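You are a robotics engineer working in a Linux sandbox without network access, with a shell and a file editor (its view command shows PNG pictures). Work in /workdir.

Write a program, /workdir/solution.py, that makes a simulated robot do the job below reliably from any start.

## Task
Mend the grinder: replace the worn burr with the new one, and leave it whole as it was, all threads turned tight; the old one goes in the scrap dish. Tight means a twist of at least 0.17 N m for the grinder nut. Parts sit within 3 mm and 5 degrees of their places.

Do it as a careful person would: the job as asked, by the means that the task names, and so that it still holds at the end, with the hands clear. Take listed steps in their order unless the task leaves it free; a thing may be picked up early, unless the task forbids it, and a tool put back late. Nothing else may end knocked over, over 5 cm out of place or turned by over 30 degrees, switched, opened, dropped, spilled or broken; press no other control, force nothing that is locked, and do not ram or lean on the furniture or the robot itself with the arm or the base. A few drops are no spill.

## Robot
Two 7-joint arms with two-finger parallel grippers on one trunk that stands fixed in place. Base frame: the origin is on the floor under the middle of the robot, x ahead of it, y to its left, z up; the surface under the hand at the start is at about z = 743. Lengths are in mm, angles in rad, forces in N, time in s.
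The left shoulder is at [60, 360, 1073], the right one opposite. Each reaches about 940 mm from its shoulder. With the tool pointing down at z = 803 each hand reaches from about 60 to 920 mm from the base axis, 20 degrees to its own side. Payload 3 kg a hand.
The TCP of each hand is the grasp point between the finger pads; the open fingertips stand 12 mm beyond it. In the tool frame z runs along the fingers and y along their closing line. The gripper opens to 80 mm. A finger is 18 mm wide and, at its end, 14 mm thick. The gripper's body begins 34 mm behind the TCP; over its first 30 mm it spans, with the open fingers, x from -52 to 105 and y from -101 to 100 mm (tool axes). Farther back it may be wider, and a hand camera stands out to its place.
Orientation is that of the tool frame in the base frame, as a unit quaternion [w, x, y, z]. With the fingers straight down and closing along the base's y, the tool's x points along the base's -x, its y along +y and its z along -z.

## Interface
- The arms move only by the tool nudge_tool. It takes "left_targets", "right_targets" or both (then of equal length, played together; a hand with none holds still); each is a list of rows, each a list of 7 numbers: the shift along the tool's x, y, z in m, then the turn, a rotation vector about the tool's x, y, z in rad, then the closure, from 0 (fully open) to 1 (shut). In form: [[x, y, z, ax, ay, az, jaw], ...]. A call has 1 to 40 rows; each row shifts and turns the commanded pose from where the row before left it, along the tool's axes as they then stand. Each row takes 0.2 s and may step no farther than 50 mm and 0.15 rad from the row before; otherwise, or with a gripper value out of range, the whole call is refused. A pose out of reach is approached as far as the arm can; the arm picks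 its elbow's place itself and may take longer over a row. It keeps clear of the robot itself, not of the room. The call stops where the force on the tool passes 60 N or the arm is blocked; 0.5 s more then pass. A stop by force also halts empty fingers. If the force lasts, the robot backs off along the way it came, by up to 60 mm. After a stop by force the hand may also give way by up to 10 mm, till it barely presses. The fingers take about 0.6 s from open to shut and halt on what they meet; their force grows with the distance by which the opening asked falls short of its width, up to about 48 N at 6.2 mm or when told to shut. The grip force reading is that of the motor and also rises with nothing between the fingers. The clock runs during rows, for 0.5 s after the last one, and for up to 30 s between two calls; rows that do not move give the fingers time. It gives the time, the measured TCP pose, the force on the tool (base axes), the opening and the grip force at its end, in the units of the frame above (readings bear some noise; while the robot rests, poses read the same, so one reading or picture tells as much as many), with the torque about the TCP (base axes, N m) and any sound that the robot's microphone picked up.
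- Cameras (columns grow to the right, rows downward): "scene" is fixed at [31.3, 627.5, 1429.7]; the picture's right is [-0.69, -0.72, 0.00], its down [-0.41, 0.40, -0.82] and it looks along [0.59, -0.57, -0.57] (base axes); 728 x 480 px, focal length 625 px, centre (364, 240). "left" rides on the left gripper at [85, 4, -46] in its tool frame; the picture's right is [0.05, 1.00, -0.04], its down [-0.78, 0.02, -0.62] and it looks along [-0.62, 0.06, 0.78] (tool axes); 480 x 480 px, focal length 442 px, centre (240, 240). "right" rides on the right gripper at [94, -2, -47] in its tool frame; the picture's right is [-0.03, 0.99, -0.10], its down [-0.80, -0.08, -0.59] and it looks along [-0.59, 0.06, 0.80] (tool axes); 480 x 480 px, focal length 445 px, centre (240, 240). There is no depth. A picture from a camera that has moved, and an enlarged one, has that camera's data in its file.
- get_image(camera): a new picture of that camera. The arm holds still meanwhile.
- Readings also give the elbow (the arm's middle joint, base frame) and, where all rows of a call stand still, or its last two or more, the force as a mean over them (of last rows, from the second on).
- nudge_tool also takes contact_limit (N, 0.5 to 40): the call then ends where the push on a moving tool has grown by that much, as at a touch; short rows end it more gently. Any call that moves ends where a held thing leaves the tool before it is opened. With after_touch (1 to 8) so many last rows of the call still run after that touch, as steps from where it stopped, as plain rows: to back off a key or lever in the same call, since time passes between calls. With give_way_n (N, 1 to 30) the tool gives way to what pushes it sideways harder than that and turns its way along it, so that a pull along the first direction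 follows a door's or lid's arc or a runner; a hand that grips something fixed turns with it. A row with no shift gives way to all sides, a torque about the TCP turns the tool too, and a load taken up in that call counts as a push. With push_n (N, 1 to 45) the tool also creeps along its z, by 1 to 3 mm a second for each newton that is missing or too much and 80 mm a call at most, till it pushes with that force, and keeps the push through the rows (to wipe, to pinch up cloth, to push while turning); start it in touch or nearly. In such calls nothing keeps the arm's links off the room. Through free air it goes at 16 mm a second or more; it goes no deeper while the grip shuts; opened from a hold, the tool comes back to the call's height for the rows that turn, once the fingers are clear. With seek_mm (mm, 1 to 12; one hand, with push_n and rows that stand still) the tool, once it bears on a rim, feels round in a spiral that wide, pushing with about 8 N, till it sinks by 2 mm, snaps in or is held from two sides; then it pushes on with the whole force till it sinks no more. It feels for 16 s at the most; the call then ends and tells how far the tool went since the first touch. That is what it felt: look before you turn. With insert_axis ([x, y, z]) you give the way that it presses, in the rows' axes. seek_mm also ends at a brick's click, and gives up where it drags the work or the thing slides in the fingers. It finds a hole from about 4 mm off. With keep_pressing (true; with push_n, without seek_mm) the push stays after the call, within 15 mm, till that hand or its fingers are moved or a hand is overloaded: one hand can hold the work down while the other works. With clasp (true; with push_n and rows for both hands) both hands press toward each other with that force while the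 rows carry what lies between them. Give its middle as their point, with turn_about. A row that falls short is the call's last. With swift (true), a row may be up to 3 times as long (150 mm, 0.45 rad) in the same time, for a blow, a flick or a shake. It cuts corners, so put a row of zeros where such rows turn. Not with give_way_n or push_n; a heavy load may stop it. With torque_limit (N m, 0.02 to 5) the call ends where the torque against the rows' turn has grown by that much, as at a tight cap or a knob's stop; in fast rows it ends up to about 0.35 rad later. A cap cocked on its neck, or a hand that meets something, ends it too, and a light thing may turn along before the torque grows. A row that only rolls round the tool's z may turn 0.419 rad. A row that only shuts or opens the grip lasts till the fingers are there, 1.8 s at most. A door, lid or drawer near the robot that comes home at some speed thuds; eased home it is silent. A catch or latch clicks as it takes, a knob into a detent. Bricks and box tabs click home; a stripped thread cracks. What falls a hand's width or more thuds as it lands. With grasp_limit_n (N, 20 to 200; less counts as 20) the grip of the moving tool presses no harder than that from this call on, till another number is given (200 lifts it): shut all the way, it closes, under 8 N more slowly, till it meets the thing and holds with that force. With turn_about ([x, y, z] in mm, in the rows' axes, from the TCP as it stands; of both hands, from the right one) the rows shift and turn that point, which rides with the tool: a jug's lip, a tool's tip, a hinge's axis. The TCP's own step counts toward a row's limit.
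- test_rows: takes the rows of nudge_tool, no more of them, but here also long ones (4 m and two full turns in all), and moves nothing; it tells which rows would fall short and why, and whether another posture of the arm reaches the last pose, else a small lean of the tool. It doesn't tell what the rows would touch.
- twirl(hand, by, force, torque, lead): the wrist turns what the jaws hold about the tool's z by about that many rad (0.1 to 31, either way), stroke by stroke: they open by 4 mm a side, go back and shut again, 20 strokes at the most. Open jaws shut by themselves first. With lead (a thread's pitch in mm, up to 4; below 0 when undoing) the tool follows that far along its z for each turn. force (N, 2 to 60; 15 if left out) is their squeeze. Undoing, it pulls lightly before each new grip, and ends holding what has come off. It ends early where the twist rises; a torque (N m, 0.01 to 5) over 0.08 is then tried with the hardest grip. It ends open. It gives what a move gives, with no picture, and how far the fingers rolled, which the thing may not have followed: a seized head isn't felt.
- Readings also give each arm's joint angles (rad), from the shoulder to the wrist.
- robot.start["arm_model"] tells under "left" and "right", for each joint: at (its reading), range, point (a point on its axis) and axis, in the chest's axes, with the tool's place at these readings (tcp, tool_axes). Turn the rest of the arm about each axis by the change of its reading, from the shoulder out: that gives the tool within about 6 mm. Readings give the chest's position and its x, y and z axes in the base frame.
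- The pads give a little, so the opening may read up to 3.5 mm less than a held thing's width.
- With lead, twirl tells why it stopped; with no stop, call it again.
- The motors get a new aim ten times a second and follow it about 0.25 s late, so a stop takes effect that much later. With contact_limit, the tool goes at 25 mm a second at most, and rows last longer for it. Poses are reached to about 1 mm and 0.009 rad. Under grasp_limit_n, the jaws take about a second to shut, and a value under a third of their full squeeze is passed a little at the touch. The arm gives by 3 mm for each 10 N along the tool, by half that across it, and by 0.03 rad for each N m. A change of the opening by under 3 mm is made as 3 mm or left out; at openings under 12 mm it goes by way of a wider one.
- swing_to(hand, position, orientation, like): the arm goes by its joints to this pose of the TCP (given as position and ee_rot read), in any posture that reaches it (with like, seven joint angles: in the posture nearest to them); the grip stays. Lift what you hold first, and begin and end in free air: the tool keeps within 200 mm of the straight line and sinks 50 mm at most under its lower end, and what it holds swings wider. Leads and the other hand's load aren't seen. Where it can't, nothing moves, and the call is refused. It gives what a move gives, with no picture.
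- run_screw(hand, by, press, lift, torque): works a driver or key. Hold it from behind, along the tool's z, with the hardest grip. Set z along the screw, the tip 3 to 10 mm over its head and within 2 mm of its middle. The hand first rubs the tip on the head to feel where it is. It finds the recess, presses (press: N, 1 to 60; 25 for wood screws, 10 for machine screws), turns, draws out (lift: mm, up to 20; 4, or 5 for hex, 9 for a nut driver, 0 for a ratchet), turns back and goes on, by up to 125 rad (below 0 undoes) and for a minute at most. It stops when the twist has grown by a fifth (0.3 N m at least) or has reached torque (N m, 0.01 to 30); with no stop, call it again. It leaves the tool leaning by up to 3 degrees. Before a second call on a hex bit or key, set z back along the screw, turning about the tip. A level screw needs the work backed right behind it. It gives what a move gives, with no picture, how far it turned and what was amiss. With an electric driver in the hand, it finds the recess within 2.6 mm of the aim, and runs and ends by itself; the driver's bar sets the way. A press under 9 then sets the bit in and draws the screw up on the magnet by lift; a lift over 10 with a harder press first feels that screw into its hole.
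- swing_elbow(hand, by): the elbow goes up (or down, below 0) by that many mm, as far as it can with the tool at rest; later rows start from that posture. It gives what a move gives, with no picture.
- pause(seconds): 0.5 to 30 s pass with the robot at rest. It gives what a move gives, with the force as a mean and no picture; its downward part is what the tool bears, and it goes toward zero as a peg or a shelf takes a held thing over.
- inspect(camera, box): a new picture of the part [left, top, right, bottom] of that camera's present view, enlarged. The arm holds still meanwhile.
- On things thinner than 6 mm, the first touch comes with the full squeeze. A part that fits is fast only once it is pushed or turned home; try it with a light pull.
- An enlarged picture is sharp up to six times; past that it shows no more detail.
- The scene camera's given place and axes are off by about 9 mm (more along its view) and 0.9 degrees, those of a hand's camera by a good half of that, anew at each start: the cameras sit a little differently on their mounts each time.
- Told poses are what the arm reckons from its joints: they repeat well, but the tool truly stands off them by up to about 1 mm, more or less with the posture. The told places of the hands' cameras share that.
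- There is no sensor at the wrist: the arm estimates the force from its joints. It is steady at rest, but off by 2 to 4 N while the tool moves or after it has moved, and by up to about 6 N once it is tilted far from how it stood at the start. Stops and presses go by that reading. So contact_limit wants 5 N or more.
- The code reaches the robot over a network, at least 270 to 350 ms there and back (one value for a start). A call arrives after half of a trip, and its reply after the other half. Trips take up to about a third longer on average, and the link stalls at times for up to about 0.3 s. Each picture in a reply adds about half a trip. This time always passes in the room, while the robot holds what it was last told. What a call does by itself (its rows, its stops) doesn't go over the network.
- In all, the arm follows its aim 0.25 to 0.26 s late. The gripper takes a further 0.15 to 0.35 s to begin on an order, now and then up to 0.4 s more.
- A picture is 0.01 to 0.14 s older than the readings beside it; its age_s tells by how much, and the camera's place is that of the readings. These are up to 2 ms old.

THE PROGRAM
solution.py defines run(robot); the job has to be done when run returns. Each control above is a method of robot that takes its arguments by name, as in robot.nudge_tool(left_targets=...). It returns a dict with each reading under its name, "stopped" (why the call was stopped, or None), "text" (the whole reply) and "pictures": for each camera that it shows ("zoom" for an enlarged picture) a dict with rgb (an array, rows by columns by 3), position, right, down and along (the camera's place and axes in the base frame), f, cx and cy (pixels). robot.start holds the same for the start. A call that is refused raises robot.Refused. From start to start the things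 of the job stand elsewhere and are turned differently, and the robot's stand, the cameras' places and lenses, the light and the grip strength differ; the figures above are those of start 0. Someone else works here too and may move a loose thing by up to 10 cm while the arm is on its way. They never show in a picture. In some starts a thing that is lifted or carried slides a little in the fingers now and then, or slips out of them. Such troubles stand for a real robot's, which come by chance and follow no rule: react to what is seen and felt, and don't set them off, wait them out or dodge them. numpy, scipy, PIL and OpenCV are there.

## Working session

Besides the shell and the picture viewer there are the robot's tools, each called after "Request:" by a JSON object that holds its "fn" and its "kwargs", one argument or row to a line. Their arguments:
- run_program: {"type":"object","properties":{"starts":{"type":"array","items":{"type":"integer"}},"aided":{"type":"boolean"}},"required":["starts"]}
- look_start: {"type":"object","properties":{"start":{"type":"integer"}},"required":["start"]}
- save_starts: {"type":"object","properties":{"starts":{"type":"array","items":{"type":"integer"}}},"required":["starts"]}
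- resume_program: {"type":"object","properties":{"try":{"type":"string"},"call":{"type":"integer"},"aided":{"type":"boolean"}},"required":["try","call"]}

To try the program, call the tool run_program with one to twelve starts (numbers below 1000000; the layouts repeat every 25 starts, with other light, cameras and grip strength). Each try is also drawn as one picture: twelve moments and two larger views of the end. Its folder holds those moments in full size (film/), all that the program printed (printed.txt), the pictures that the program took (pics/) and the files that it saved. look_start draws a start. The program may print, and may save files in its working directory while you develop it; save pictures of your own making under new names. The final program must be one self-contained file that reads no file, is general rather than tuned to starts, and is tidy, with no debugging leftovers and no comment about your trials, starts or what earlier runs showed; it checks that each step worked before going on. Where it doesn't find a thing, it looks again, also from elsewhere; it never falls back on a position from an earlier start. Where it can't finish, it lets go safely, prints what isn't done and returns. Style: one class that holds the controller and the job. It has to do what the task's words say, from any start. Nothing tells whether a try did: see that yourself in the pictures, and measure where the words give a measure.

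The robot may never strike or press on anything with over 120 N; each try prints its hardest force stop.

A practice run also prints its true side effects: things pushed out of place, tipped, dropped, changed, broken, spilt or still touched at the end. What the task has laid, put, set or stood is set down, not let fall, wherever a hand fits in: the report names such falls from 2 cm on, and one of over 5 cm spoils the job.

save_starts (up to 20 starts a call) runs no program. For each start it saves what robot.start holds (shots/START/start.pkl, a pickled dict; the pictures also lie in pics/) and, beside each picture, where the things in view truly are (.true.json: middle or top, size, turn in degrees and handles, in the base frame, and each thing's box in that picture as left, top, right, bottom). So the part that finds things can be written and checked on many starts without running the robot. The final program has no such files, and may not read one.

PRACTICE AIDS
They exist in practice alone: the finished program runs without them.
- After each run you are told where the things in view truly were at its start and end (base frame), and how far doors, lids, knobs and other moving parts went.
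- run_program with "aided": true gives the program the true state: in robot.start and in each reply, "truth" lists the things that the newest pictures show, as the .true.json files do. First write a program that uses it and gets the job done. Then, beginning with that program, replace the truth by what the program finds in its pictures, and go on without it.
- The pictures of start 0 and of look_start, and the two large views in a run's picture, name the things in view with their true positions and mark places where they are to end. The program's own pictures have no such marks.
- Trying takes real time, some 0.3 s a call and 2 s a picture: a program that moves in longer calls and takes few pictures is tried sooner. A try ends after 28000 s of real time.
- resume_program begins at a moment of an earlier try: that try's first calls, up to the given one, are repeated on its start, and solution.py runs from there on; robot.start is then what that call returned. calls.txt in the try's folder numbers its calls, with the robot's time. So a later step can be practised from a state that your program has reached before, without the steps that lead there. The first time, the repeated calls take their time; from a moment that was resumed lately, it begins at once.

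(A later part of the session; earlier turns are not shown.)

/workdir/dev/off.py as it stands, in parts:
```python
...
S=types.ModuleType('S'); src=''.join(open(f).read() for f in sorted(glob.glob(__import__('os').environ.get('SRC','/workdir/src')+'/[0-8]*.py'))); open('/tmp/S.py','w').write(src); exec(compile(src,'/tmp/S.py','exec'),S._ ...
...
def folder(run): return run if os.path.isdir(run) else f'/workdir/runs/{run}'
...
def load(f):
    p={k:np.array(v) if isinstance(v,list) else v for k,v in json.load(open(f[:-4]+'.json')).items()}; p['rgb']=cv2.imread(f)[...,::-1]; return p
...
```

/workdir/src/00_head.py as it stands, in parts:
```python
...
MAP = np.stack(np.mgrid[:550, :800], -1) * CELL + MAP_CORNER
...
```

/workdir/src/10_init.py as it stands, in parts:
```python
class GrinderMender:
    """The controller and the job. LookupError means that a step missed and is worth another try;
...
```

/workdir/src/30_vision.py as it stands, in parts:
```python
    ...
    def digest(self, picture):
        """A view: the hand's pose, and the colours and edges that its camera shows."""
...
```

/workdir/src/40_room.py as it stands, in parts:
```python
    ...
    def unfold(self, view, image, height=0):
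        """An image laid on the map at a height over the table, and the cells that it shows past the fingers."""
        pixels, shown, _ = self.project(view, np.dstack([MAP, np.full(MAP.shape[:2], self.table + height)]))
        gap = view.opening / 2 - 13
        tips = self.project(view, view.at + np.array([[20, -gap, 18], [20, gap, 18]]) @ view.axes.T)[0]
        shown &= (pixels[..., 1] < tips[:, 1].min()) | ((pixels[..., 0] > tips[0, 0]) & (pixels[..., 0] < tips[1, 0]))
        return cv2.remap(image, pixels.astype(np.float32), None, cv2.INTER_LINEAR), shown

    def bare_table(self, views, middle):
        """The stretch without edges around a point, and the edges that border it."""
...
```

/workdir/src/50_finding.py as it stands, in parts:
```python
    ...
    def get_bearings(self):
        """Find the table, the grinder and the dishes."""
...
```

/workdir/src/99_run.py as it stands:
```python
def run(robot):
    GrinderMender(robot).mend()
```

```bash
cd /workdir && cat dev/off.py && cat dev/tints.py && cat dev/maps.py && cat src/30_vision.py | head -120 && cat src/10_init.py
```

```text
"""offline helpers: load the sections as a module, replay logged pictures"""
import sys,glob,pickle,types,time,cv2,numpy as np
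sys.path.insert(0,'/workdir/dev')
from show import sheet
S=types.ModuleType('S'); src=''.join(open(f).read() for f in sorted(glob.glob(__import__('os').environ.get('SRC','/workdir/src')+'/[0-8]*.py'))); open('/tmp/S.py','w').write(src); exec(compile(src,'/tmp/S.py','exec'),S.__dict__)
np.set_printoptions(suppress=True,linewidth=200,precision=2)
NAMES={'foot':'grinder foot','barrel':'grinder barrel','head':'grinder head','nut':'grinder nut','burr':'worn burr'}
def pic(e):
    p=dict(e['pic']); p['rgb']=cv2.imdecode(p['rgb'],1)[...,::-1]; return p
def mender(d,s=None):
    st=dict(d['start'])
    if 'pictures' not in st: st['pictures']=pickle.load(open(f'/workdir/shots/{s}/start.pkl','rb'))['pictures']
    return S.GrinderMender(types.SimpleNamespace(start=st))
def view(m,e):
    p=pic(e); v=m.digest(p); v.im=np.ascontiguousarray(p['rgb'][...,::-1]); return v
def draw(m,v,parts,size=400,crop=True):
    P,n,_=m.outline(v,parts); uv,ins,_=m.project(v,P)
    if not ins.any(): return cv2.resize(v.im,(size,size))
    uv,n=uv[ins],n[ins]; g=m.nearest_edges(v,uv,n,1.5)[1]
    c=(uv.max(0)+uv.min(0))/2; z=size/(np.ptp(uv,axis=0).max()+30)
    if not crop: c=np.array([240,240]); z=size/480
    im=cv2.warpAffine(v.im,np.array([[z,0,size/2-z*c[0]],[0,z,size/2-z*c[1]]]),(size,size),flags=cv2.INTER_CUBIC)
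    for p,k in zip(uv,g): cv2.circle(im,tuple(np.round((p-c)*z+size/2).astype(int)),1,(0,255,0) if k else (0,0,255),-1)
    return im
def calibrated(s):
    d=pickle.load(open(f'/workdir/data/a{s}.pkl','rb')); L=d['log']; f=L[4]['truth']['grinder foot']
    m=mender(d,s); V=[view(m,e) for e in L]
    P=[m.part(n,np.r_[f['centre'][:2],m.table+S.SEAT[n]]) for n in ('foot','barrel','head','nut')]; W=[]
    for v in V[:11]:
        sc,e=m.sweep(v,P,S.square(40,2))
        if sc>0.5: v.error=e; W.append(v)
    m.fit(W,P,[16,14,12,10,8,6,5,4,3,3,2,2,2],shift=(15,15,10),play=(.5,.5,.3),calibrate=True)
    return m,V,L,P
import json,os
def folder(run): return run if os.path.isdir(run) else f'/workdir/runs/{run}'
def pictures(run):
    """call number -> picture file"""
    d=folder(run); calls=[int(l.split()[0]) for l in open(d+'/calls.txt') if 'get_image' in l]
    files=sorted((f for f in glob.glob(d+'/pics/*_right.png') if '000_' not in f),key=lambda f:int(os.path.basename(f).split('_')[0]))
    return dict(sorted(zip(calls[::-1],files[::-1])))
def load(f):
    p={k:np.array(v) if isinstance(v,list) else v for k,v in json.load(open(f[:-4]+'.json')).items()}; p['rgb']=cv2.imread(f)[...,::-1]; return p
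def restore(run,call):
    """the mender as it was at the last snapshot before a call, and a function giving views by call number"""
    d=pickle.load(open(folder(run)+'/state.pkl','rb')); m=S.GrinderMender(types.SimpleNamespace(start=d['start']))
    ks=[k for k in d['saves'] if k<=call]
    if ks: vars(m).update(d['saves'][max(ks)])
    P=pictures(run)
    def V(n):
        p=load(P[n]); v=m.digest(p); v.im=np.ascontiguousarray(p['rgb'][...,::-1]); return v
    return m,V
import sys,re; sys.path.insert(0,'/workdir/dev')
from off import *
R={}
for run in sys.argv[1:]:
    d=pickle.load(open(run+'/state.pkl','rb')); P=pictures(run); keys=sorted(d['saves'])
    for a,b in zip(keys,keys[1:]):
        if a>420: break
        m,V=restore(run,b if a==0 else a)
        for k in [k for k in P if max(a,28)<k<=b][:7]:
            v=V(k)
            for n,p in m.things.items():
                if n=='foot' or (m.on_shaft(p) and p.kind=='burr' and 'barrel' in m.things and m.on_shaft(m.things['barrel'])): continue
                if m.project(v,m.skin(p))[1].all() and m.agreement(v,[p],[q for q in m.things.values() if q is not p])>0.5:
                    R.setdefault((n,bool(m.on_shaft(p))),{}).setdefault(run[-5:],[]).append(m.tint_of(v,p))
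pickle.dump(R,open('/tmp/tints.pkl','wb'))
for n in sorted(R):
    A=np.concatenate(list(R[n].values())); print(n,len(A),*np.percentile(A,[0,3,50,97,100],axis=0))
from off import *
ims=[]
for r in sys.argv[2:]:
    run='/workdir/runs/'+r; st=pickle.load(open(run+'/state.pkl','rb')); m=S.GrinderMender(types.SimpleNamespace(start=st['start']))
    L=open(run+'/log.txt').read().split('\n'); n=[int(l.split()[0][1:]) for l in L if l.endswith('== '+sys.argv[1])][0]; vars(m).update(st['saves'][n])
    h=m.heights(2); im=cv2.applyColorMap(np.clip(np.sqrt(h)*20,0,255).astype(np.uint8),cv2.COLORMAP_JET); im[(h==0)&m.top]=200; im[(h==0)&~m.top]=60
    im=np.ascontiguousarray(im[:450,150:700][::-1,::-1]); cv2.putText(im,r,(5,440),0,.6,(255,255,255),2); cv2.circle(im,(549-170,449),5,(0,0,255),-1); ims.append(im)
while len(ims)%3: ims.append(ims[0]*0)
cv2.imwrite('/workdir/pics/maps.png',cv2.resize(np.vstack([np.hstack(ims[i:i+3]) for i in range(0,len(ims),3)]),None,fx=.8,fy=.8,interpolation=cv2.INTER_AREA))
    # ---------------------------------------------------------------- seeing

    def look(self):
        return self.digest(self.robot.get_image(camera='right')['pictures']['right'])

    def digest(self, picture):
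        """A view: the hand's pose, and the colours and edges that its camera shows."""
        axes = np.array([picture['right'], picture['down'], picture['along']]).T @ np.linalg.inv(self.mount[1])
        rgb = cv2.GaussianBlur(picture['rgb'].astype(np.float32), (0, 0), 0.9)
        slopes = np.array([cv2.Sobel(rgb, -1, dx, 1 - dx) / 8 for dx in (1, 0)])
        grain = np.percentile(np.sqrt((slopes ** 2).sum((0, 3))), 30)
        slopes /= np.maximum(cv2.GaussianBlur(rgb.mean(2), (0, 0), 8) + 15, 100 * grain)[..., None]
        logs = np.log(cv2.GaussianBlur(rgb, (0, 0), 1) + 4)
        return SimpleNamespace(at=picture['position'] - axes @ self.mount[0], axes=axes, error=np.zeros(3),
                               focal=picture['f'], centre=np.array([picture['cx'], picture['cy']]) - 0.5,
                               size=np.array(rgb.shape[1::-1]), slopes=slopes, gaps=self.edge_gaps(*slopes),
                               tint=logs[..., :2] - logs[..., 1:], opening=self.state['right_opening'])

    @staticmethod
    def edge_gaps(slope_x, slope_y):
        """For each of eight directions, how far each pixel is from an edge that faces that way."""
        xx, xy, yy = (slope_x ** 2).sum(2), (slope_x * slope_y).sum(2), (slope_y ** 2).sum(2)
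        angle = np.arctan2(2 * xy, xx - yy) / 2
        strength = 1000 * np.sqrt(xx + yy)
        edges = cv2.Canny((strength * np.cos(angle)).astype(np.int16), (strength * np.sin(angle)).astype(np.int16),
                          22, 40, L2gradient=True) > 0
        return np.array([cv2.distanceTransform(
            (~edges | (np.abs(np.cos(angle - k * np.pi / 8)) < np.cos(21 * DEG))).astype(np.uint8), cv2.DIST_L2, 3)
            for k in range(8)])

    def camera(self, view):
        return view.at - view.error + view.axes @ self.eye_at, view.axes @ self.eye_axes

    def project(self, view, points):
        """The pixels of points, whether they are in the picture, and their depths."""
        eye, axes = self.camera(view)
        rays = (points - eye) @ axes
        depth = np.maximum(rays[..., 2], 1e-3)
        pixels = rays[..., :2] * (view.focal / depth)[..., None] + view.centre
        return pixels, ((pixels > 2) & (pixels < view.size - 3)).all(-1), depth

    @staticmethod
    def part(kind, base, axis=UP):
        return SimpleNamespace(kind=kind, shape=SHAPES[kind], base=np.array(base, float), axis=np.array(axis, float))

    @staticmethod
    def upright(part, degrees=6):
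        return part.axis[2] > np.cos(degrees * DEG)

    @staticmethod
    def on_end(part):
        return abs(part.axis[2]) > np.cos(15 * DEG)

    def middle(self, part):
        return part.base + part.axis * self.scale * part.shape.height / 2

    def flipped(self, part):
        return self.part(part.kind, 2 * self.middle(part) - part.base, -part.axis)

    def righted(self, part):
        """A burr's two ends are alike, so the upper one counts as its top."""
        return self.flipped(part) if part.kind == 'burr' and part.axis[2] < 0 else part

    def distance_to(self, part, points):
        """How far points are outside a part; reliable up to 10 mm."""
        offsets = (points - part.base) / self.scale
        along = offsets @ part.axis
        out = np.sqrt(np.maximum((offsets ** 2).sum(-1) - along ** 2, 0))
        field = part.shape.field
        return field[np.clip(4 * along + 40.5, 0, field.shape[0] - 1).astype(int),
                     np.clip(4 * out + 0.5, 0, field.shape[1] - 1).astype(int)]

    def contour(self, part, eye):
        """Points on a part's sharp corners and silhouette as seen from the eye, and directions across them."""
        frame = frame_around(part.axis)
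        eye = frame.T @ (eye - part.base) / self.scale
        rings = part.shape.rings
        outward = compass(rings[:, 2])
        points = outward * rings[:, :1] + UP * rings[:, 1:2]
        sight = np.c_[outward @ eye - rings[:, 0], eye[2] - rings[:, 1]]
        before, after = (sight * rings[:, 4:6]).sum(1) > 0, (sight * rings[:, 6:8]).sum(1) > 0
        shown = np.where(rings[:, 3] > 0, before | after, before != after)
        points, across = [points[shown]], [np.cross(points - eye, np.cross(UP, outward))[shown]]
        radius, height, flat, steep = part.shape.slices[part.shape.slices[:, 2] > 0.05].T
        cosine = (radius * flat - steep * (eye[2] - height)) / (flat * np.hypot(*eye[:2]) + 1e-9)
        grazed = np.abs(cosine) < 1
        for side in (1, -1):
            outward = compass(np.arctan2(eye[1], eye[0]) + side * np.arccos(cosine[grazed]))
            points.append(outward * radius[grazed, None] + UP * height[grazed, None])
            across.append(outward * flat[grazed, None] + UP * steep[grazed, None])
        return part.base + self.scale * np.concatenate(points) @ frame.T, np.concatenate(across) @ frame.T

    def outline(self, view, parts, screens=()):
        """The contour points that no part or screen hides, their normals in the picture, and whose they are."""
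        eye, axes = self.camera(view)
        contours = [self.contour(part, eye) for part in parts]
        points, across = (np.concatenate(column) for column in zip(*contours))
        owner = np.repeat(np.arange(len(parts)), [len(contour[0]) for contour in contours])
        rays = points[:, None] + unit(eye - points)[:, None] * np.r_[1, 2:20:2, 20:190:4][:, None]
        free = np.all([self.distance_to(part, rays).min(1) > -0.45 for part in (*parts, *screens)], 0)
        return points[free], unit((across[free] @ axes)[:, :2]), owner[free]

    @staticmethod
    def nearest_edges(view, pixels, normals, reach):
        """How far along its normal each pixel is from a fitting edge, and whether there is one within reach."""
        steps = np.arange(-reach - 1, reach + 1.01, 0.5)
        probes = (pixels[:, None] + steps[:, None] * normals[:, None]).astype(np.float32)
        slope_x, slope_y = (cv2.remap(slope, probes, None, cv2.INTER_LINEAR) for slope in view.slopes)
        x, y = normals.T[..., None, None]
        sheer = np.linalg.norm(slope_x * x + slope_y * y, axis=2)
        askew = np.linalg.norm(slope_y * x - slope_x * y, axis=2)[:, 2:-2]
        inner = sheer[:, 2:-2]
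        peaks = (inner >= sheer[:, 1:-3]) & (inner > sheer[:, 3:-1]) & (inner > 0.025) & (askew < 0.45 * inner)
        merit = peaks * np.sqrt(np.minimum(inner, 0.2)) * np.exp(-0.5 * (steps[2:-2] / (0.6 * reach)) ** 2)
        rows, best = np.arange(len(pixels)), merit.argmax(1) + 2
        before, top, after = sheer[rows, best - 2], sheer[rows, best], sheer[rows, best + 2]
        fraction = np.clip(0.5 * (before - after) / np.minimum(before - 2 * top + after, -1e-6), -0.5, 0.5)
        return steps[best] + fraction, peaks.any(1)

    def agreement(self, view, parts, screens=()):
class GrinderMender:
    """The controller and the job. LookupError means that a step missed and is worth another try;
    RuntimeError means that the job cannot go on."""

    def __init__(self, robot):
        self.robot = robot
        self.state = robot.start
        self.opening = {hand: min(FULL_OPENING, self.state[hand + '_opening']) for hand in ('left', 'right')}
        self.aim = {hand: self.measured(hand) for hand in self.opening}
        picture = robot.start['pictures']['right']
        at, axes = self.measured('right')
        self.mount = (axes.T @ (picture['position'] - at),
                      axes.T @ np.array([picture['right'], picture['down'], picture['along']]).T)
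        self.eye_at, self.eye_axes = self.mount
        self.scale = self.sharpness = 1.
        self.table = ROUGH_TABLE_HEIGHT
        self.table_tint = np.zeros(2)
        self.top = np.ones(MAP.shape[:2], bool)
        self.ground = np.zeros(MAP.shape[:2], np.float32)
        self.things, self.dishes = {}, {}
        self.lost, self.dropped = {}, set()
        self.held = None
        self.steadying = None
        self.tight = False
        self.whim = self.refusals = 0
        self.dice = np.random.default_rng(0)
```

```bash
cd /workdir && python3 -c "
from PIL import Image
import glob
for s in (228,231):
    fs=sorted(glob.glob(f'runs/067_start{s}/pics/*_right.png'))
    print(len(fs))
    fs=fs[:30]
    W=6
    im=Image.new('RGB',(W*300,((len(fs)+W-1)//W)*300))
    from PIL import ImageDraw
    for i,f in enumerate(fs):
        t=Image.open(f).convert('RGB').resize((300,300))
        ImageDraw.Draw(t).text((3,3),f.split('/')[-1],fill=(255,255,0))
        im.paste(t,((i%W)*300,(i//W)*300))
    im.save(f'pics/m{s}.png')
"
```

```text
19
37
```

View /workdir/pics/m228.png

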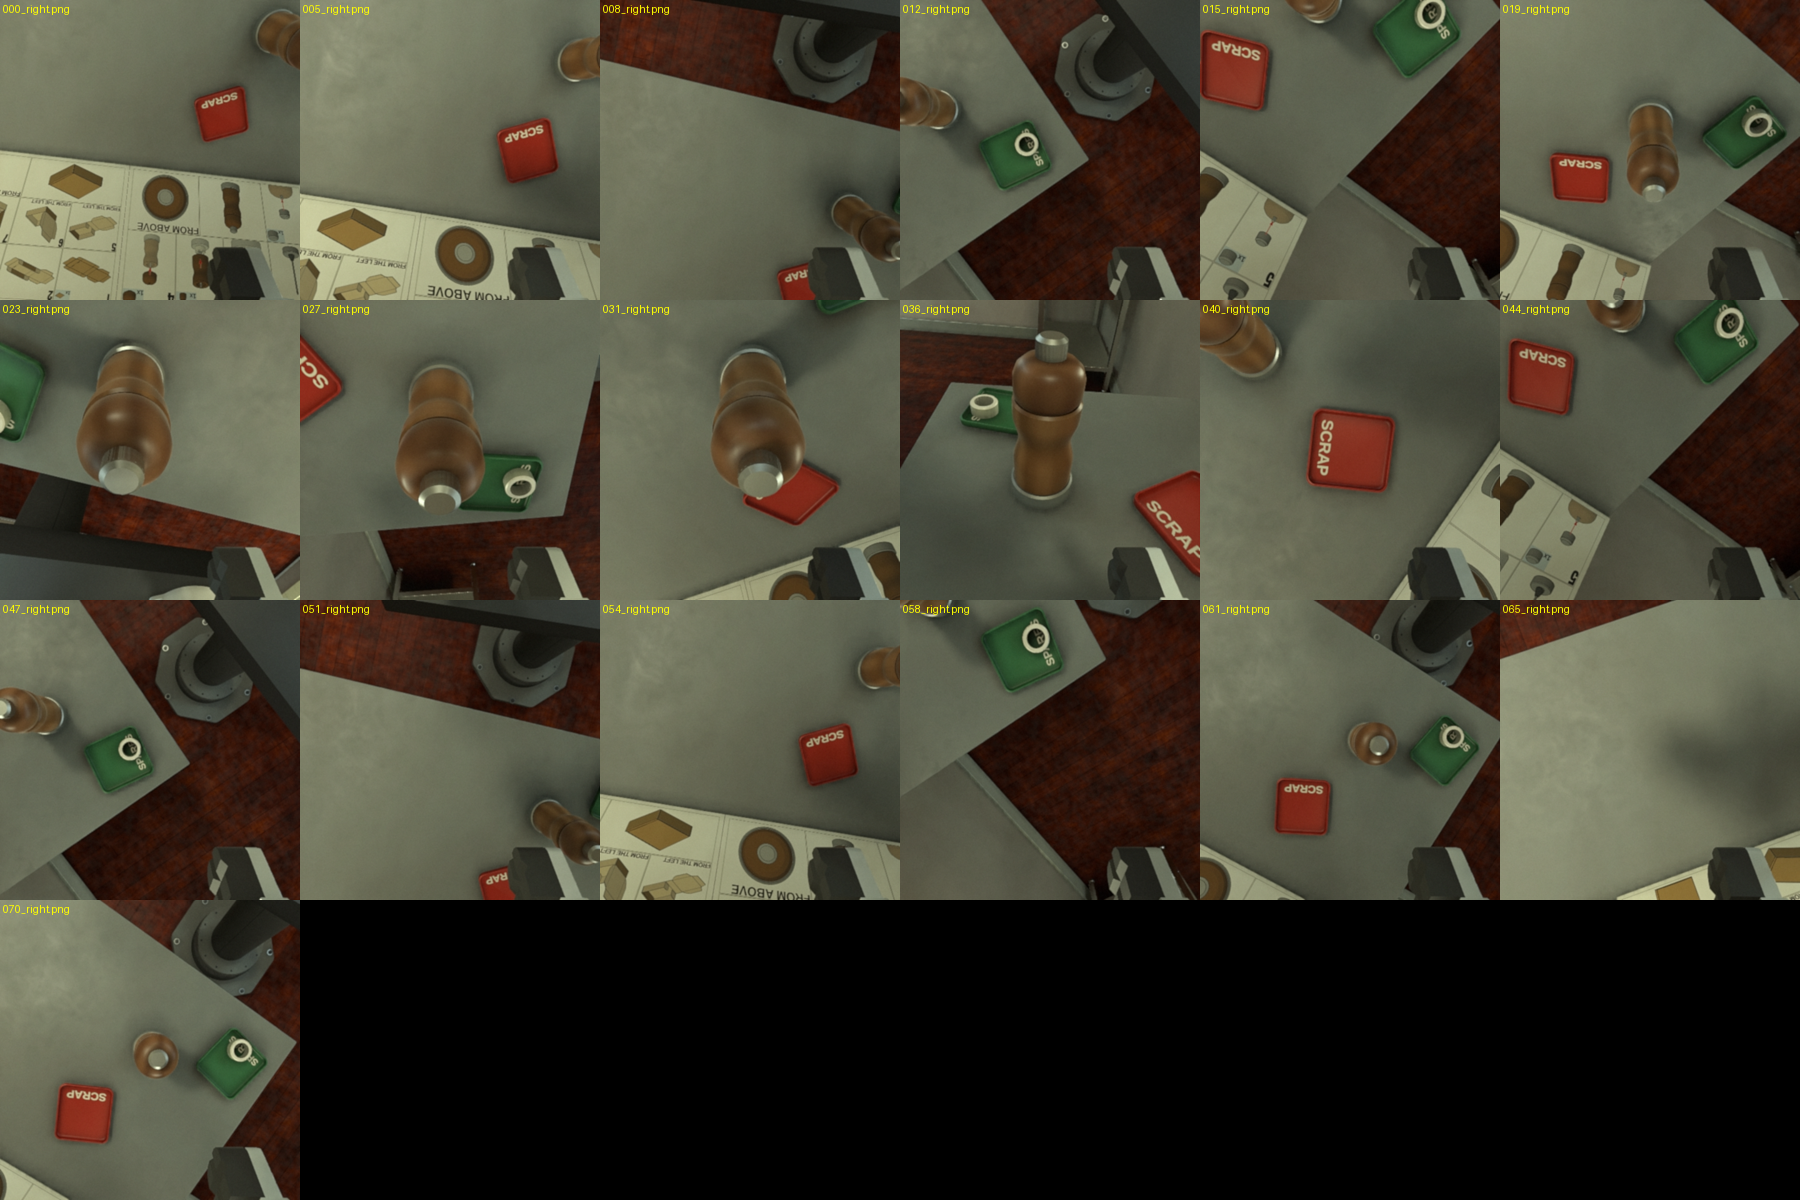

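View /workdir/pics/m231.png

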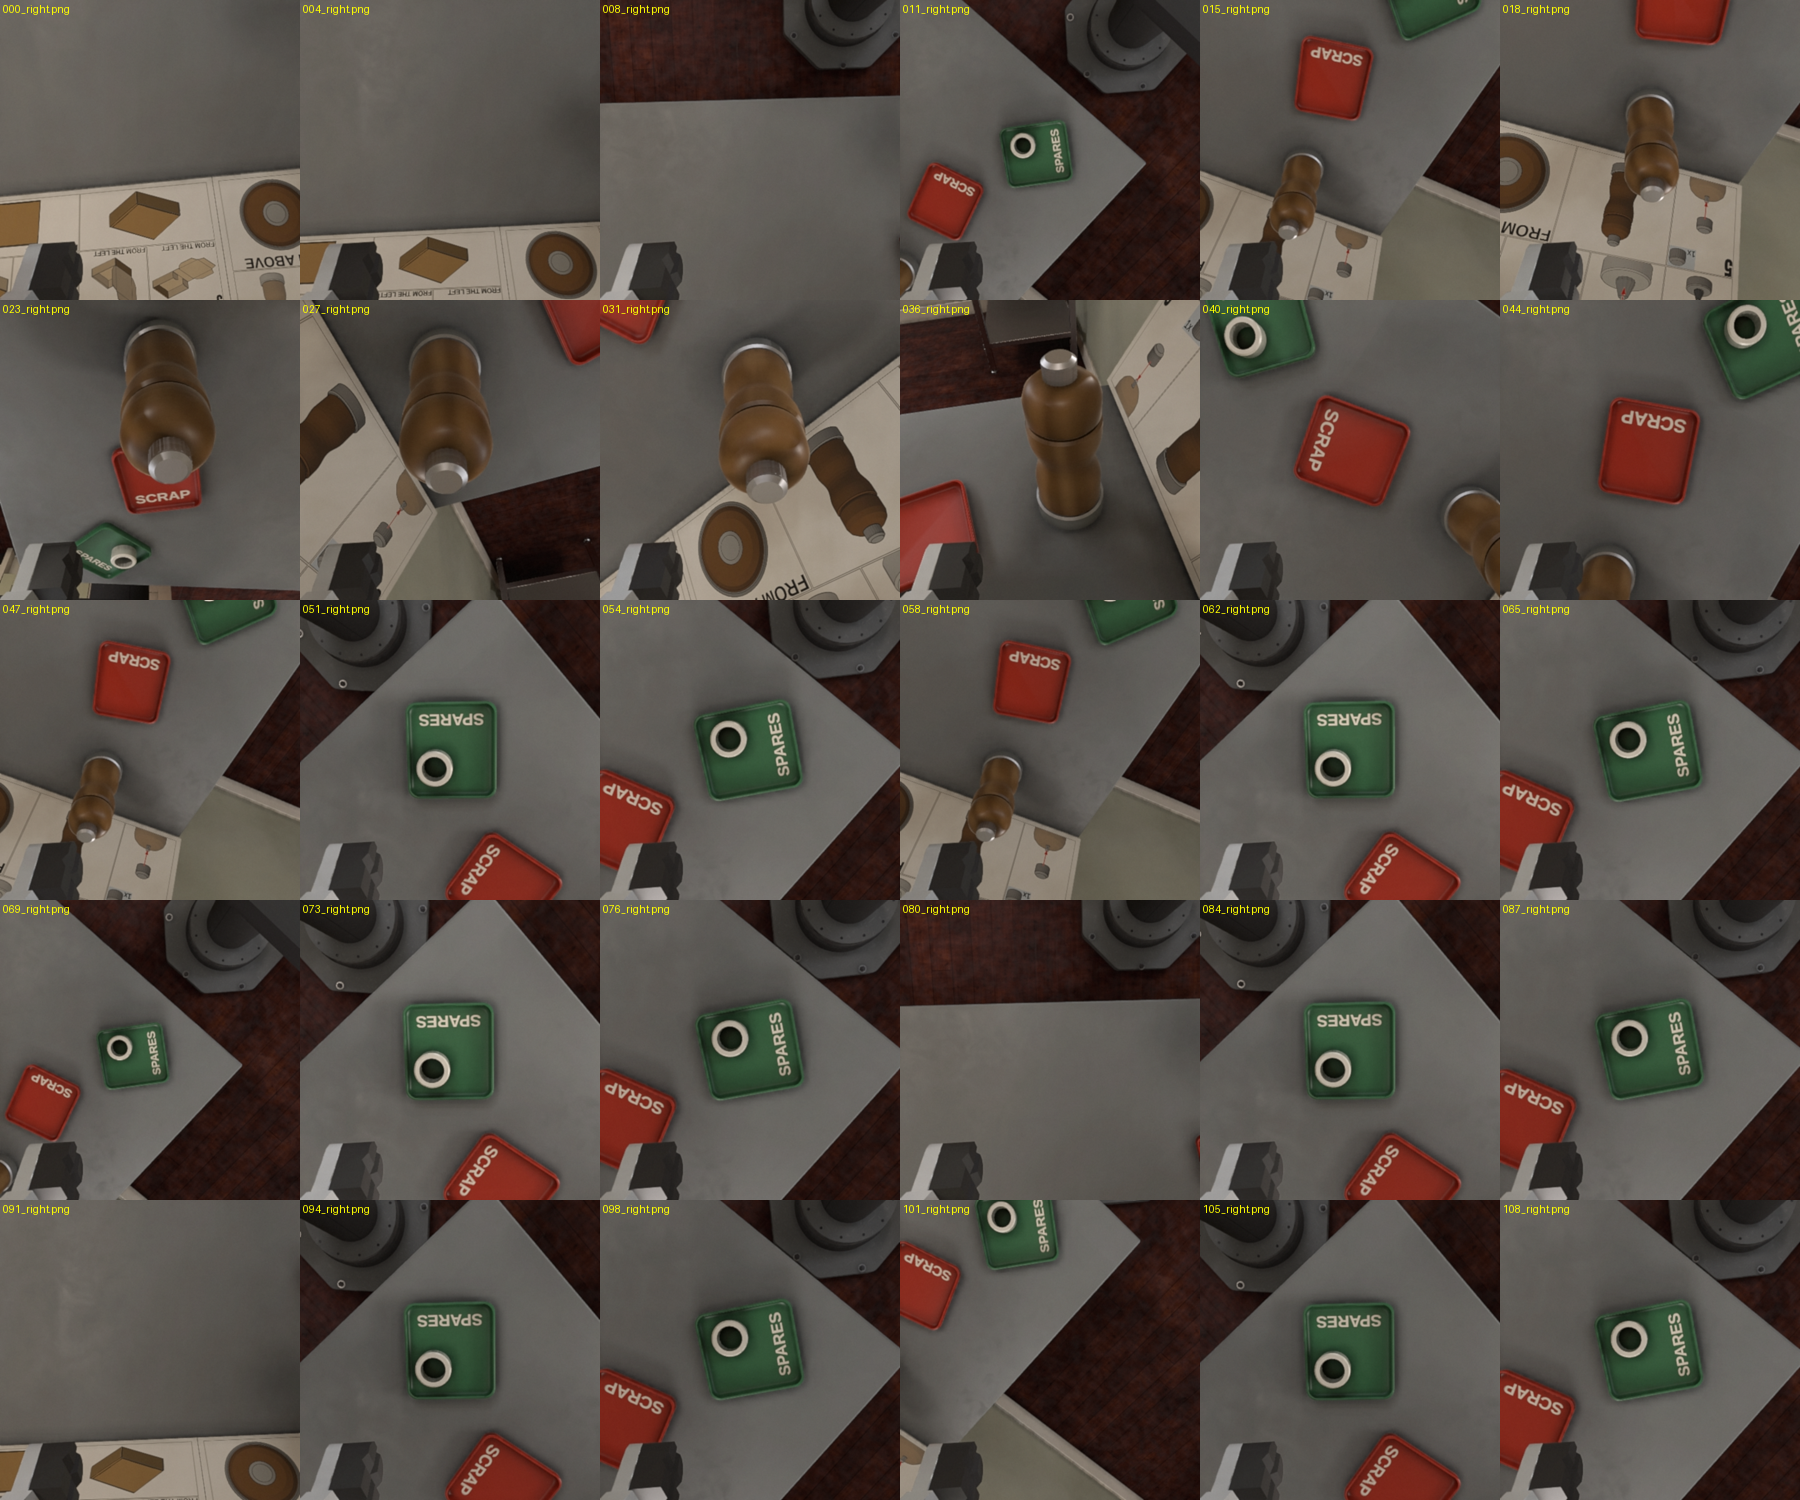

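```bash
cd /workdir && cat src/00_head.py | sed -n 1,140p; ls shots | wc -l; ls shots | tr '\n' ' '; ls runs/067_start228; head -30 runs/067_start228/calls.txt | cut -c1-150; nproc; cat runs/067_start228/pics/000_right.json
```

```text
"""Mend the grinder: take it apart, swap the worn burr for the new one, and put it together again.

The right hand looks and handles the parts; the left one steadies the grinder while the nut is turned.
Lengths are in mm. A pose of a hand is [x, y, z, heading, dip]: its closing line is always level,
the heading is the compass direction of its camera side, and the dip is how steeply its fingers point down.
"""
from contextlib import suppress
from copy import copy
from functools import partial
from itertools import product
from operator import itemgetter
from types import SimpleNamespace

import cv2
import numpy as np
from scipy import ndimage
from scipy.spatial.transform import Rotation

DEG = np.pi / 180
UP = np.array([0., 0., 1.])
RATING = itemgetter(0)
SIDE = {'left': -1, 'right': 1}
ROW_TIME = 0.2
FULL_OPENING = 80
UPPER_ARM_LENGTH, FOREARM_LENGTH, FOREARM_KINK, WRIST_OFFSET, HAND_LENGTH = 327, 393, 12 * DEG, 88, 207
USUAL_ELBOW_SWING = 30 * DEG
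FAR_REACH = 840
ROUGH_TABLE_HEIGHT = 741
LEFT_REST = np.array([420, 420, 1130, -np.pi, np.pi / 2])

# All parts are round. Their sections at nominal size: radius, height, and whether the corner shows as a line.
SECTIONS = {
    'foot': [(0, 0, 0), (33, 0, 1), (33, 18.8, 1), (30.8, 21, 1), (12, 21, 0), (6, 40, 0), (3.1, 42, 0),
             (3.1, 159.7, 1), (2, 160.8, 1), (0, 160.8, 0)],
    'burr': [(13.7, 0, 1), (17.8, 0, 0), (19.5, 1.6, 1), (19.5, 17.2, 1), (17.8, 18.8, 0), (13.7, 18.8, 1)],
    'barrel': [(21, 0, 1), (28.4, 0, 1), (29.8, 1.3, 0), (29.8, 28, 0), (29.4, 32, 0), (28.3, 37, 0),
               (25.1, 50, 0), (24.6, 56, 0), (24.8, 59, 0), (28.9, 73, 0), (29.6, 78, 0), (29.8, 83, 0),
               (29.9, 93.1, 1), (27.9, 95.3, 1), (17, 95.3, 1), (15.3, 93.7, 1), (15.3, 20, 0), (21, 20, 0)],
    'head': [(7.3, 0, 1), (13.4, 0, 1), (14.9, 1.5, 0), (14.9, 7, 0), (26.1, 7, 1), (28.8, 11.8, 0),
             (28.8, 27.5, 0), (27.8, 31.4, 0), (26.7, 34.5, 0), (21.5, 39.7, 0), (17, 41.2, 0), (12, 42.2, 0),
             (3.9, 42.3, 1), (3.9, 7, 0)],
    'nut': [(0, 10, 0), (3.9, 10, 0), (3.9, 0, 1), (11.8, 0, 1), (11.8, 12.5, 1), (8.8, 15.3, 1), (0, 15.3, 0)],
}
# Height of each part's underside in the whole grinder, and of the grasp point over that underside.
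SEAT = {'foot': 0, 'burr': 21, 'barrel': 21, 'head': 109, 'nut': 151.8}
GRASP = {'burr': 13, 'barrel': 55, 'head': 24, 'nut': 15}
# The barrel is held most surely by its waist. Failing that it is taken by its collar or, if it lies, by its skirt.
BARREL_COLLAR, BARREL_SKIRT = 80, 14
# How far above its grasp point a part can still be held: firmly, and as a makeshift.
LEEWAY = {'burr': (12, 14), 'barrel': (8, 12), 'head': (8, 12), 'nut': (4, 9.5), 'lying': (8, 12)}
# How much room is left beneath a travelling hand, and beneath a carried part, which may slide in the fingers.
HEADROOM = {'hand': 28, 'burr': 28, 'barrel': 52, 'head': 30, 'nut': 28}
# How loosely each part sits in the grinder along the three axes, compared with the others.
PLAY = {'foot': (0, 0, 0), 'burr': (1, 1, 1), 'barrel': (1, 1, 1), 'head': (1, 1, 1), 'nut': (1, 1, 4)}
# The dips at which the hand fits beside or over the shaft, and those for work on the table.
SHAFT_DIPS = {'burr': [22 * DEG], 'barrel': [10 * DEG, 22 * DEG, 34 * DEG], 'head': [90 * DEG], 'nut': [90 * DEG]}
BURR_DIPS = np.array([26, 32, 38, 44, 50]) * DEG
ALL_DIPS = np.array([6, 12, 17, 22, 27, 32, 38, 46, 60, 75, 90, 100, 110, 120]) * DEG
# Bounds on how much redder than the table a part is, as the logarithm of red over green.
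REDNESS = {'barrel': (0.1, 0.55), 'head': (0.1, 0.55), 'worn burr': (0.04, 0.55), 'new burr': (-0.17, 0.15),
           'nut': (-0.17, 0.18)}
# The share of its outline that has to lie on edges for a part to count as seen.
SEEN = 0.48
# One stroke of the wrist on the nut, how far the thread leads it in one, and how deep it sits before the thread.
STROKE, LEAD, NUT_CHAMFER = 1.4, 0.24, 3
# By how many N m the twist has to grow in a stroke for the nut to count as tight, and in the last stroke.
# That one takes more, since the fingers can twist the nut backward as they shut on it.
TIGHT, LAST_TWIST = 0.3, 0.7
BACK_OFF = 75
SURVEY = [(700, -330), (430, -330), (430, 40), (700, 40)]
WORKPLACE = np.array([620, -30])
WIDER_SURVEY = [(560, 180), (560, -150), (560, -620)]
DISH_FLOOR, DISH_RIM = 4, 12

# The map of the room, seen from above: x runs down its rows and y along its columns.
CELL = 2
MAP_CORNER = np.array([100, -1000])
MAP = np.stack(np.mgrid[:550, :800], -1) * CELL + MAP_CORNER


def rotation(vector):
    return Rotation.from_rotvec(vector).as_matrix()


def unit(vectors):
    return vectors / np.maximum(np.linalg.norm(vectors, axis=-1, keepdims=True), 1e-9)


def compass(angle):
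    return np.stack([np.cos(angle), np.sin(angle), np.zeros_like(angle)], -1)


def frame_around(axis):
    """Three square axes, as columns, of which the last is the given one."""
    side = unit(np.cross(np.eye(3)[np.argmin(np.abs(axis))], axis))
    return np.stack([side, np.cross(axis, side), axis], 1)


def tool_axes(heading, dip):
    c, s = np.cos(heading), np.sin(heading)
    return np.array([[c * np.sin(dip), s, c * np.cos(dip)],
                     [s * np.sin(dip), -c, s * np.cos(dip)],
                     [np.cos(dip), 0., -np.sin(dip)]])


def pose(point, heading, dip=90 * DEG):
    return np.array([*point, heading, dip], float)


def shifted(hand_pose, shift):
    return hand_pose + np.r_[shift, 0, 0]


def backed(hand_pose, distance=BACK_OFF):
    return shifted(hand_pose, -distance * tool_axes(*hand_pose[3:])[:, 2])


def box(low, high, spacing):
    """Points all over the faces of a box."""
    points = np.stack(np.meshgrid(*[np.linspace(a, b, int((b - a) / spacing) + 2) for a, b in zip(low, high)]), -1)
    return points[((points == low) | (points == high)).any(-1)]


FINGER = np.r_[box((-9, 0, -10), (9, 14, 12), 4), box((-10, 6, -34), (10, 24, -14), 6)]
PALM = np.r_[box((-16, -101, -65), (16, 101, -35), 7), box((-28, -101, -125), (28, 101, -70), 10),
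             box((-52, -17, -90), (-28, 17, -50), 7), box((25, -6, -112), (95, 6, -85), 10),
             box((-13, -13, -13), (13, 13, 13), 7) @ rotation([0, 34 * DEG, 0]) + (103, 0, -69),
             box((-48, -70, -170), (70, 70, -125), 12), box((-50, -50, -290), (50, 50, -175), 12),
             box((0, -120, -260), (130, 120, -160), 14)]
# The wrist and the forearm, from the joint between them, whose axis is y.
WRIST = box((-42, -50, -48), (60, 44, 44), 24)
FOREARM = box((-45, -45, -260), (45, 125, 45), 24)


def hand_points(hand_pose, opening):
    finger = FINGER + (0, opening / 2, 0)
    return hand_pose[:3] + np.r_[finger, finger * (1, -1, 1), PALM] @ tool_axes(*hand_pose[3:]).T


def cells(points):
35
0 1 10 11 12 13 14 15 16 17 18 19 2 20 21 22 23 24 25 26 27 28 29 3 30 31 32 33 34 4 5 6 7 8 9 calls.txt
film
film.png
pics
printed.txt
solution.py
1 2.3 s nudge_tool
2 2.7 s test_rows
3 5.2 s nudge_tool
4 5.5 s get_image
5 6.2 s test_rows
6 9.1 s nudge_tool
7 9.5 s get_image
8 10.1 s test_rows
9 13.1 s nudge_tool
10 13.6 s get_image
11 14.2 s test_rows
12 16.1 s nudge_tool
13 16.6 s get_image
14 19.7 s test_rows
15 22.2 s nudge_tool
16 22.5 s get_image
17 23.2 s test_rows
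18 29.7 s nudge_tool
19 30.0 s get_image
20 30.7 s test_rows
21 34.9 s nudge_tool
22 35.4 s get_image
23 36.0 s test_rows
24 40.4 s nudge_tool
25 40.8 s get_image
26 41.5 s test_rows
27 44.2 s nudge_tool
28 48.2 s nudge_tool
29 48.5 s get_image
30 62.2 s test_rows
2
{"position": [453.8, -362.5, 1232.6], "right": [-0.0691, 0.9974, 0.0217], "down": [0.8262, 0.0451, 0.5616], "along": [0.5591, 0.0567, -0.8271], "f": 411.6, "cx": 240.0, "cy": 240.0, "age_s": 0.033}
```

Request:
{"fn": "save_starts", "kwargs": {
  "starts": [228,231]
}}

```text
shots/228: start.pkl, pics/000_scene.true.json, pics/000_right.true.json, pics/000_left.true.json
shots/231: start.pkl, pics/000_scene.true.json, pics/000_right.true.json, pics/000_left.true.json
```

```bash
cd /workdir && sed -n 140,220p src/00_head.py && cat > dev/bear.py <<'EOF'
"""replay get_bearings on the pictures of an unaided run"""
import sys; sys.path.insert(0,'/workdir/dev')
from off import *
def files(run):
    return sorted((f for f in glob.glob(folder(run)+'/pics/*_right.png') if '/000_' not in f),key=lambda f:int(os.path.basename(f).split('_')[0]))
def fresh(run):
    s=int(run.split('start')[1]); st=pickle.load(open(f'/workdir/shots/{s}/start.pkl','rb'))
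    return S.GrinderMender(types.SimpleNamespace(start=st))
def seer(m,f):
    p=load(f); v=m.digest(p); v.im=np.ascontiguousarray(p['rgb'][...,::-1]); return v
def bearings(run):
    m=fresh(run); F=iter(files(run)); m.seen=[]
    def look_at(*a,**k):
        m.seen.append(seer(m,next(F))); return m.seen[-1]
    m.look_at=look_at
    orig=m.map_table
    def mt(views,middle):
        m.last_middle=middle; m.last_views=views; orig(views,middle)
    m.map_table=mt
    m.get_bearings()
    return m
def mosaic(m,views):
    im=np.zeros((*S.MAP.shape[:2],3),np.uint8)
    for v in views:
        a,sh=m.unfold(v,v.im); im[sh]=a[sh]
    return im
def outline(im,mask,col):
    cv2.drawContours(im,cv2.findContours(mask.astype(np.uint8),cv2.RETR_LIST,cv2.CHAIN_APPROX_NONE)[0],-1,col,1)
def picture(m):
    im=mosaic(m,m.last_views); bare,border=m.bare_table(m.last_views,m.last_middle)
    outline(im,bare,(255,200,0)); im[border]=(255,0,255); outline(im,m.top,(0,255,255)); outline(im,m.ground>0,(0,0,255))
    return np.ascontiguousarray(im[::-1,::-1])
if __name__=='__main__':
    ims=[]
    for r in sys.argv[1:]:
        m=bearings(r); print(r,m.table,m.last_middle,{k:(d.middle,d.half) for k,d in m.dishes.items()}); ims.append(picture(m))
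    cv2.imwrite('/workdir/pics/bear.png',np.hstack(ims))
EOF
time python3 dev/bear.py 067_start228 067_start231
```

```text
def cells(points):
    index = np.clip((points[..., :2] - MAP_CORNER) / CELL + 0.5, 0, np.array(MAP.shape[:2]) - 1).astype(int)
    return index[..., 0], index[..., 1]


def square(radius, step):
    return np.mgrid[-radius:radius + 1:step, -radius:radius + 1:step, :1].reshape(3, -1).T.astype(float)


def inset(mask):
    """How far each cell of the map lies inside a mask."""
    return CELL * np.minimum(cv2.distanceTransform(mask.astype(np.uint8), cv2.DIST_L2, 5), sum(mask.shape))


def main_patch(mask, middle):
    """The patch of a mask that fills most of the map around a point."""
    patches, count = ndimage.label(mask)
    nearness = np.exp(-((MAP - middle[:2]) ** 2).sum(2) / 180 ** 2)
    return patches == 1 + np.bincount(patches.ravel(), nearness.ravel())[1:].argmax() if count else mask


def bounding_line(within, around):
    """From how far along some direction the cells within and around a patch lie: the length and the place of
    the longest straight border across that direction which has nearly all of the patch before it."""
    lengths, places = np.histogram(around, np.percentile(within, 94) + np.arange(0, 240, 6))
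    return lengths.max(), places[lengths.argmax()] + 3


def lathe(section):
    """What is needed to draw a round part: rings at its corners, slices of its walls, and its depth field."""
    section = np.array(section, float)
    corners = section[:, :2]
    walls = np.roll(corners, -1, 0) - corners
    normals = unit(walls[:, ::-1] * [1, -1])
    rings, slices = [], []
    for i, (radius, height, sharp) in enumerate(section):
        for angle in np.linspace(0, 2 * np.pi, int(np.ceil(2.5 * radius)), endpoint=False):
            rings.append([radius, height, angle, sharp, *normals[i - 1], *normals[i]])
        count = int(np.ceil(np.linalg.norm(walls[i]) / 2))
        slices += [[*(corners[i] + walls[i] * (k + 0.5) / count), *normals[i]] for k in range(count)]
    rings, slices = np.array(rings), np.array(slices)
    skin = np.concatenate([compass(np.linspace(0, 2 * np.pi, int(3.5 * radius) + 2)) * radius + UP * height
                           for radius, height in slices[:, :2]])
    solid = np.zeros((int(4 * corners[:, 1].max()) + 80, 400), np.uint8)
    for side in (1, -1):
        cv2.fillPoly(solid, [np.round((corners * [side, 1] + [50, 10]) * 64).astype(np.int32)], 1, shift=4)
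    field = (cv2.distanceTransform(1 - solid, cv2.DIST_L2, 5) - cv2.distanceTransform(solid, cv2.DIST_L2, 5)) / 4
    return SimpleNamespace(rings=rings, slices=slices, skin=skin, field=field[:, 200:],
                           bore=corners[0, 0], radius=corners[:, 0].max(), height=corners[:, 1].max())


SHAPES = {kind: lathe(section) for kind, section in SECTIONS.items()}


067_start228 749.0189260659204 [620 -30] {'scrap dish': (array([ 694.68, -181.97,  749.02]), array([54.64, 51.91]))}
067_start231 742.8078324236815 [620 -30] {'scrap dish': (array([612.98, -33.67, 742.81]), array([54.75, 49.79])), 'spares dish': (array([454.95,  26.54, 742.81]), array([49.42, 53.9 ]))}
real	0m28.192s
user	0m43.963s
sys	0m0.412s
```

View /workdir/pics/bear.png

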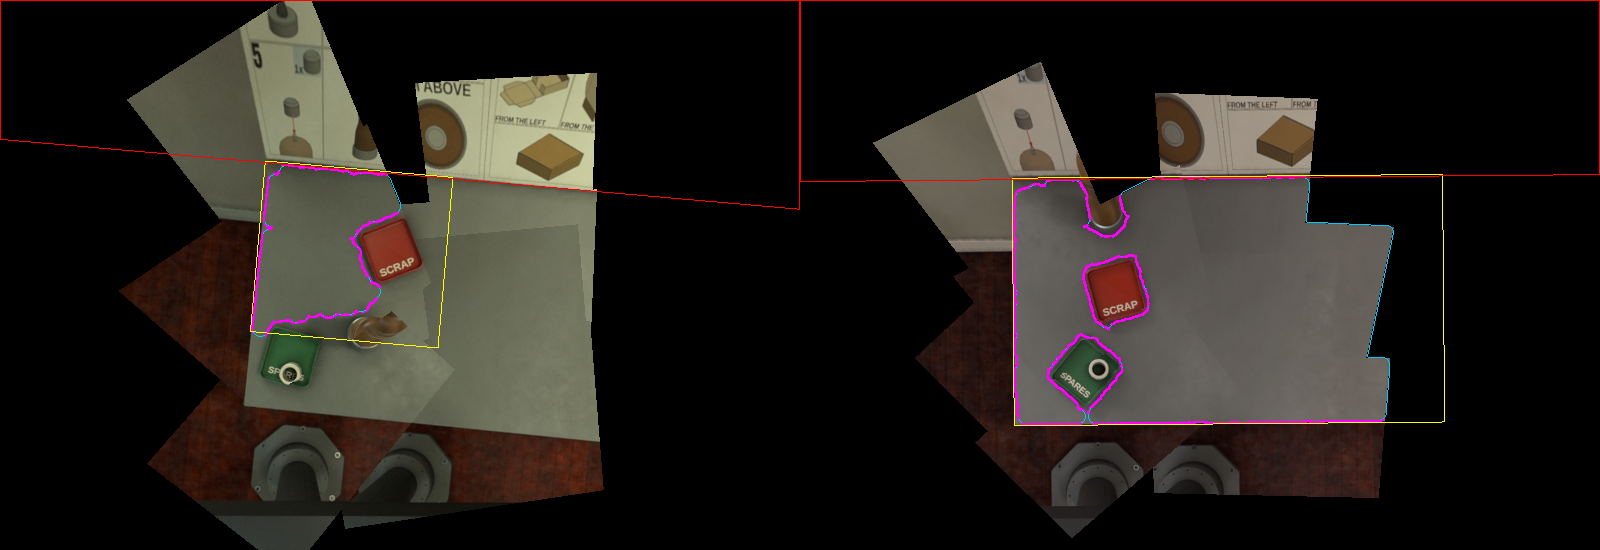

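```bash
cd /workdir && cat > /tmp/d231.py <<'EOF'
import sys; sys.path.insert(0,'/workdir/dev')
from bear import *
from scipy import ndimage
r='067_start231'; m=bearings(r); F=files(r); ims=[]
inset,MAP=S.inset,S.MAP
for f in F[9:16]:
    v=seer(m,f)
    tint,shown=m.unfold(v,v.tint-m.table_tint.astype(np.float32),S.DISH_RIM)
    red=shown&(tint[...,0]>0.3)&(tint[...,1]<0.45*tint[...,0]); green=shown&(tint[...,0]<-0.08)&(tint[...,1]-tint[...,0]>0.25)
    im=m.unfold(v,v.im,S.DISH_RIM)[0]*shown[...,None].astype(np.uint8)
    for name,colour in (('red',red),('green',green)):
        depth=inset(ndimage.binary_fill_holes(inset(~(colour&(inset(~m.top)<12)))<3))
        outline(im,colour,(255,255,0))
        if depth.max()<18: print(f[-13:],name,'none'); continue
        patches=ndimage.label(depth>9)[0]; patch=inset(patches!=patches.flat[depth.argmax()])<7
        middle,sides,angle=cv2.minAreaRect(MAP[patch].astype(np.float32))
        print(f[-13:],name,np.round(middle),np.round(sides),inset(shown)[patch].min(),np.median(tint[patch],0))
        outline(im,patch,(0,255,255))
    ims.append(im[100:350,400:650][::-1,::-1])
cv2.imwrite('/workdir/pics/bear.png',np.hstack(ims))
EOF
python3 /tmp/d231.py
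```

```text
040_right.png red [614. -33.] [107.  99.] 0.0 [1.   0.22]
040_right.png green [466.  18.] [99. 80.] 2.0 [-0.43  0.29]
044_right.png red [614. -33.] [108.  99.] 0.0 [1.05 0.25]
044_right.png green [464.  21.] [98. 92.] 2.0 [-0.45  0.3 ]
047_right.png red [613. -33.] [109. 100.] 46.73799 [1.05 0.25]
047_right.png green [484.  49.] [ 50. 113.] 2.0 [-0.48  0.33]
051_right.png red [592. -15.] [131.  79.] 2.0 [1.   0.24]
051_right.png green [455.  27.] [ 99. 107.] 2.8 [-0.43  0.3 ]
054_right.png red none
054_right.png green [455.  27.] [ 99. 107.] 2.0 [-0.45  0.31]
058_right.png red [613. -33.] [109.  99.] 45.937992 [1.05 0.26]
058_right.png green [484.  48.] [ 52. 115.] 2.0 [-0.48  0.33]
062_right.png red [612. -30.] [109.  97.] 2.0 [1.   0.24]
062_right.png green [455.  27.] [ 99. 107.] 2.0 [-0.42  0.29]
```

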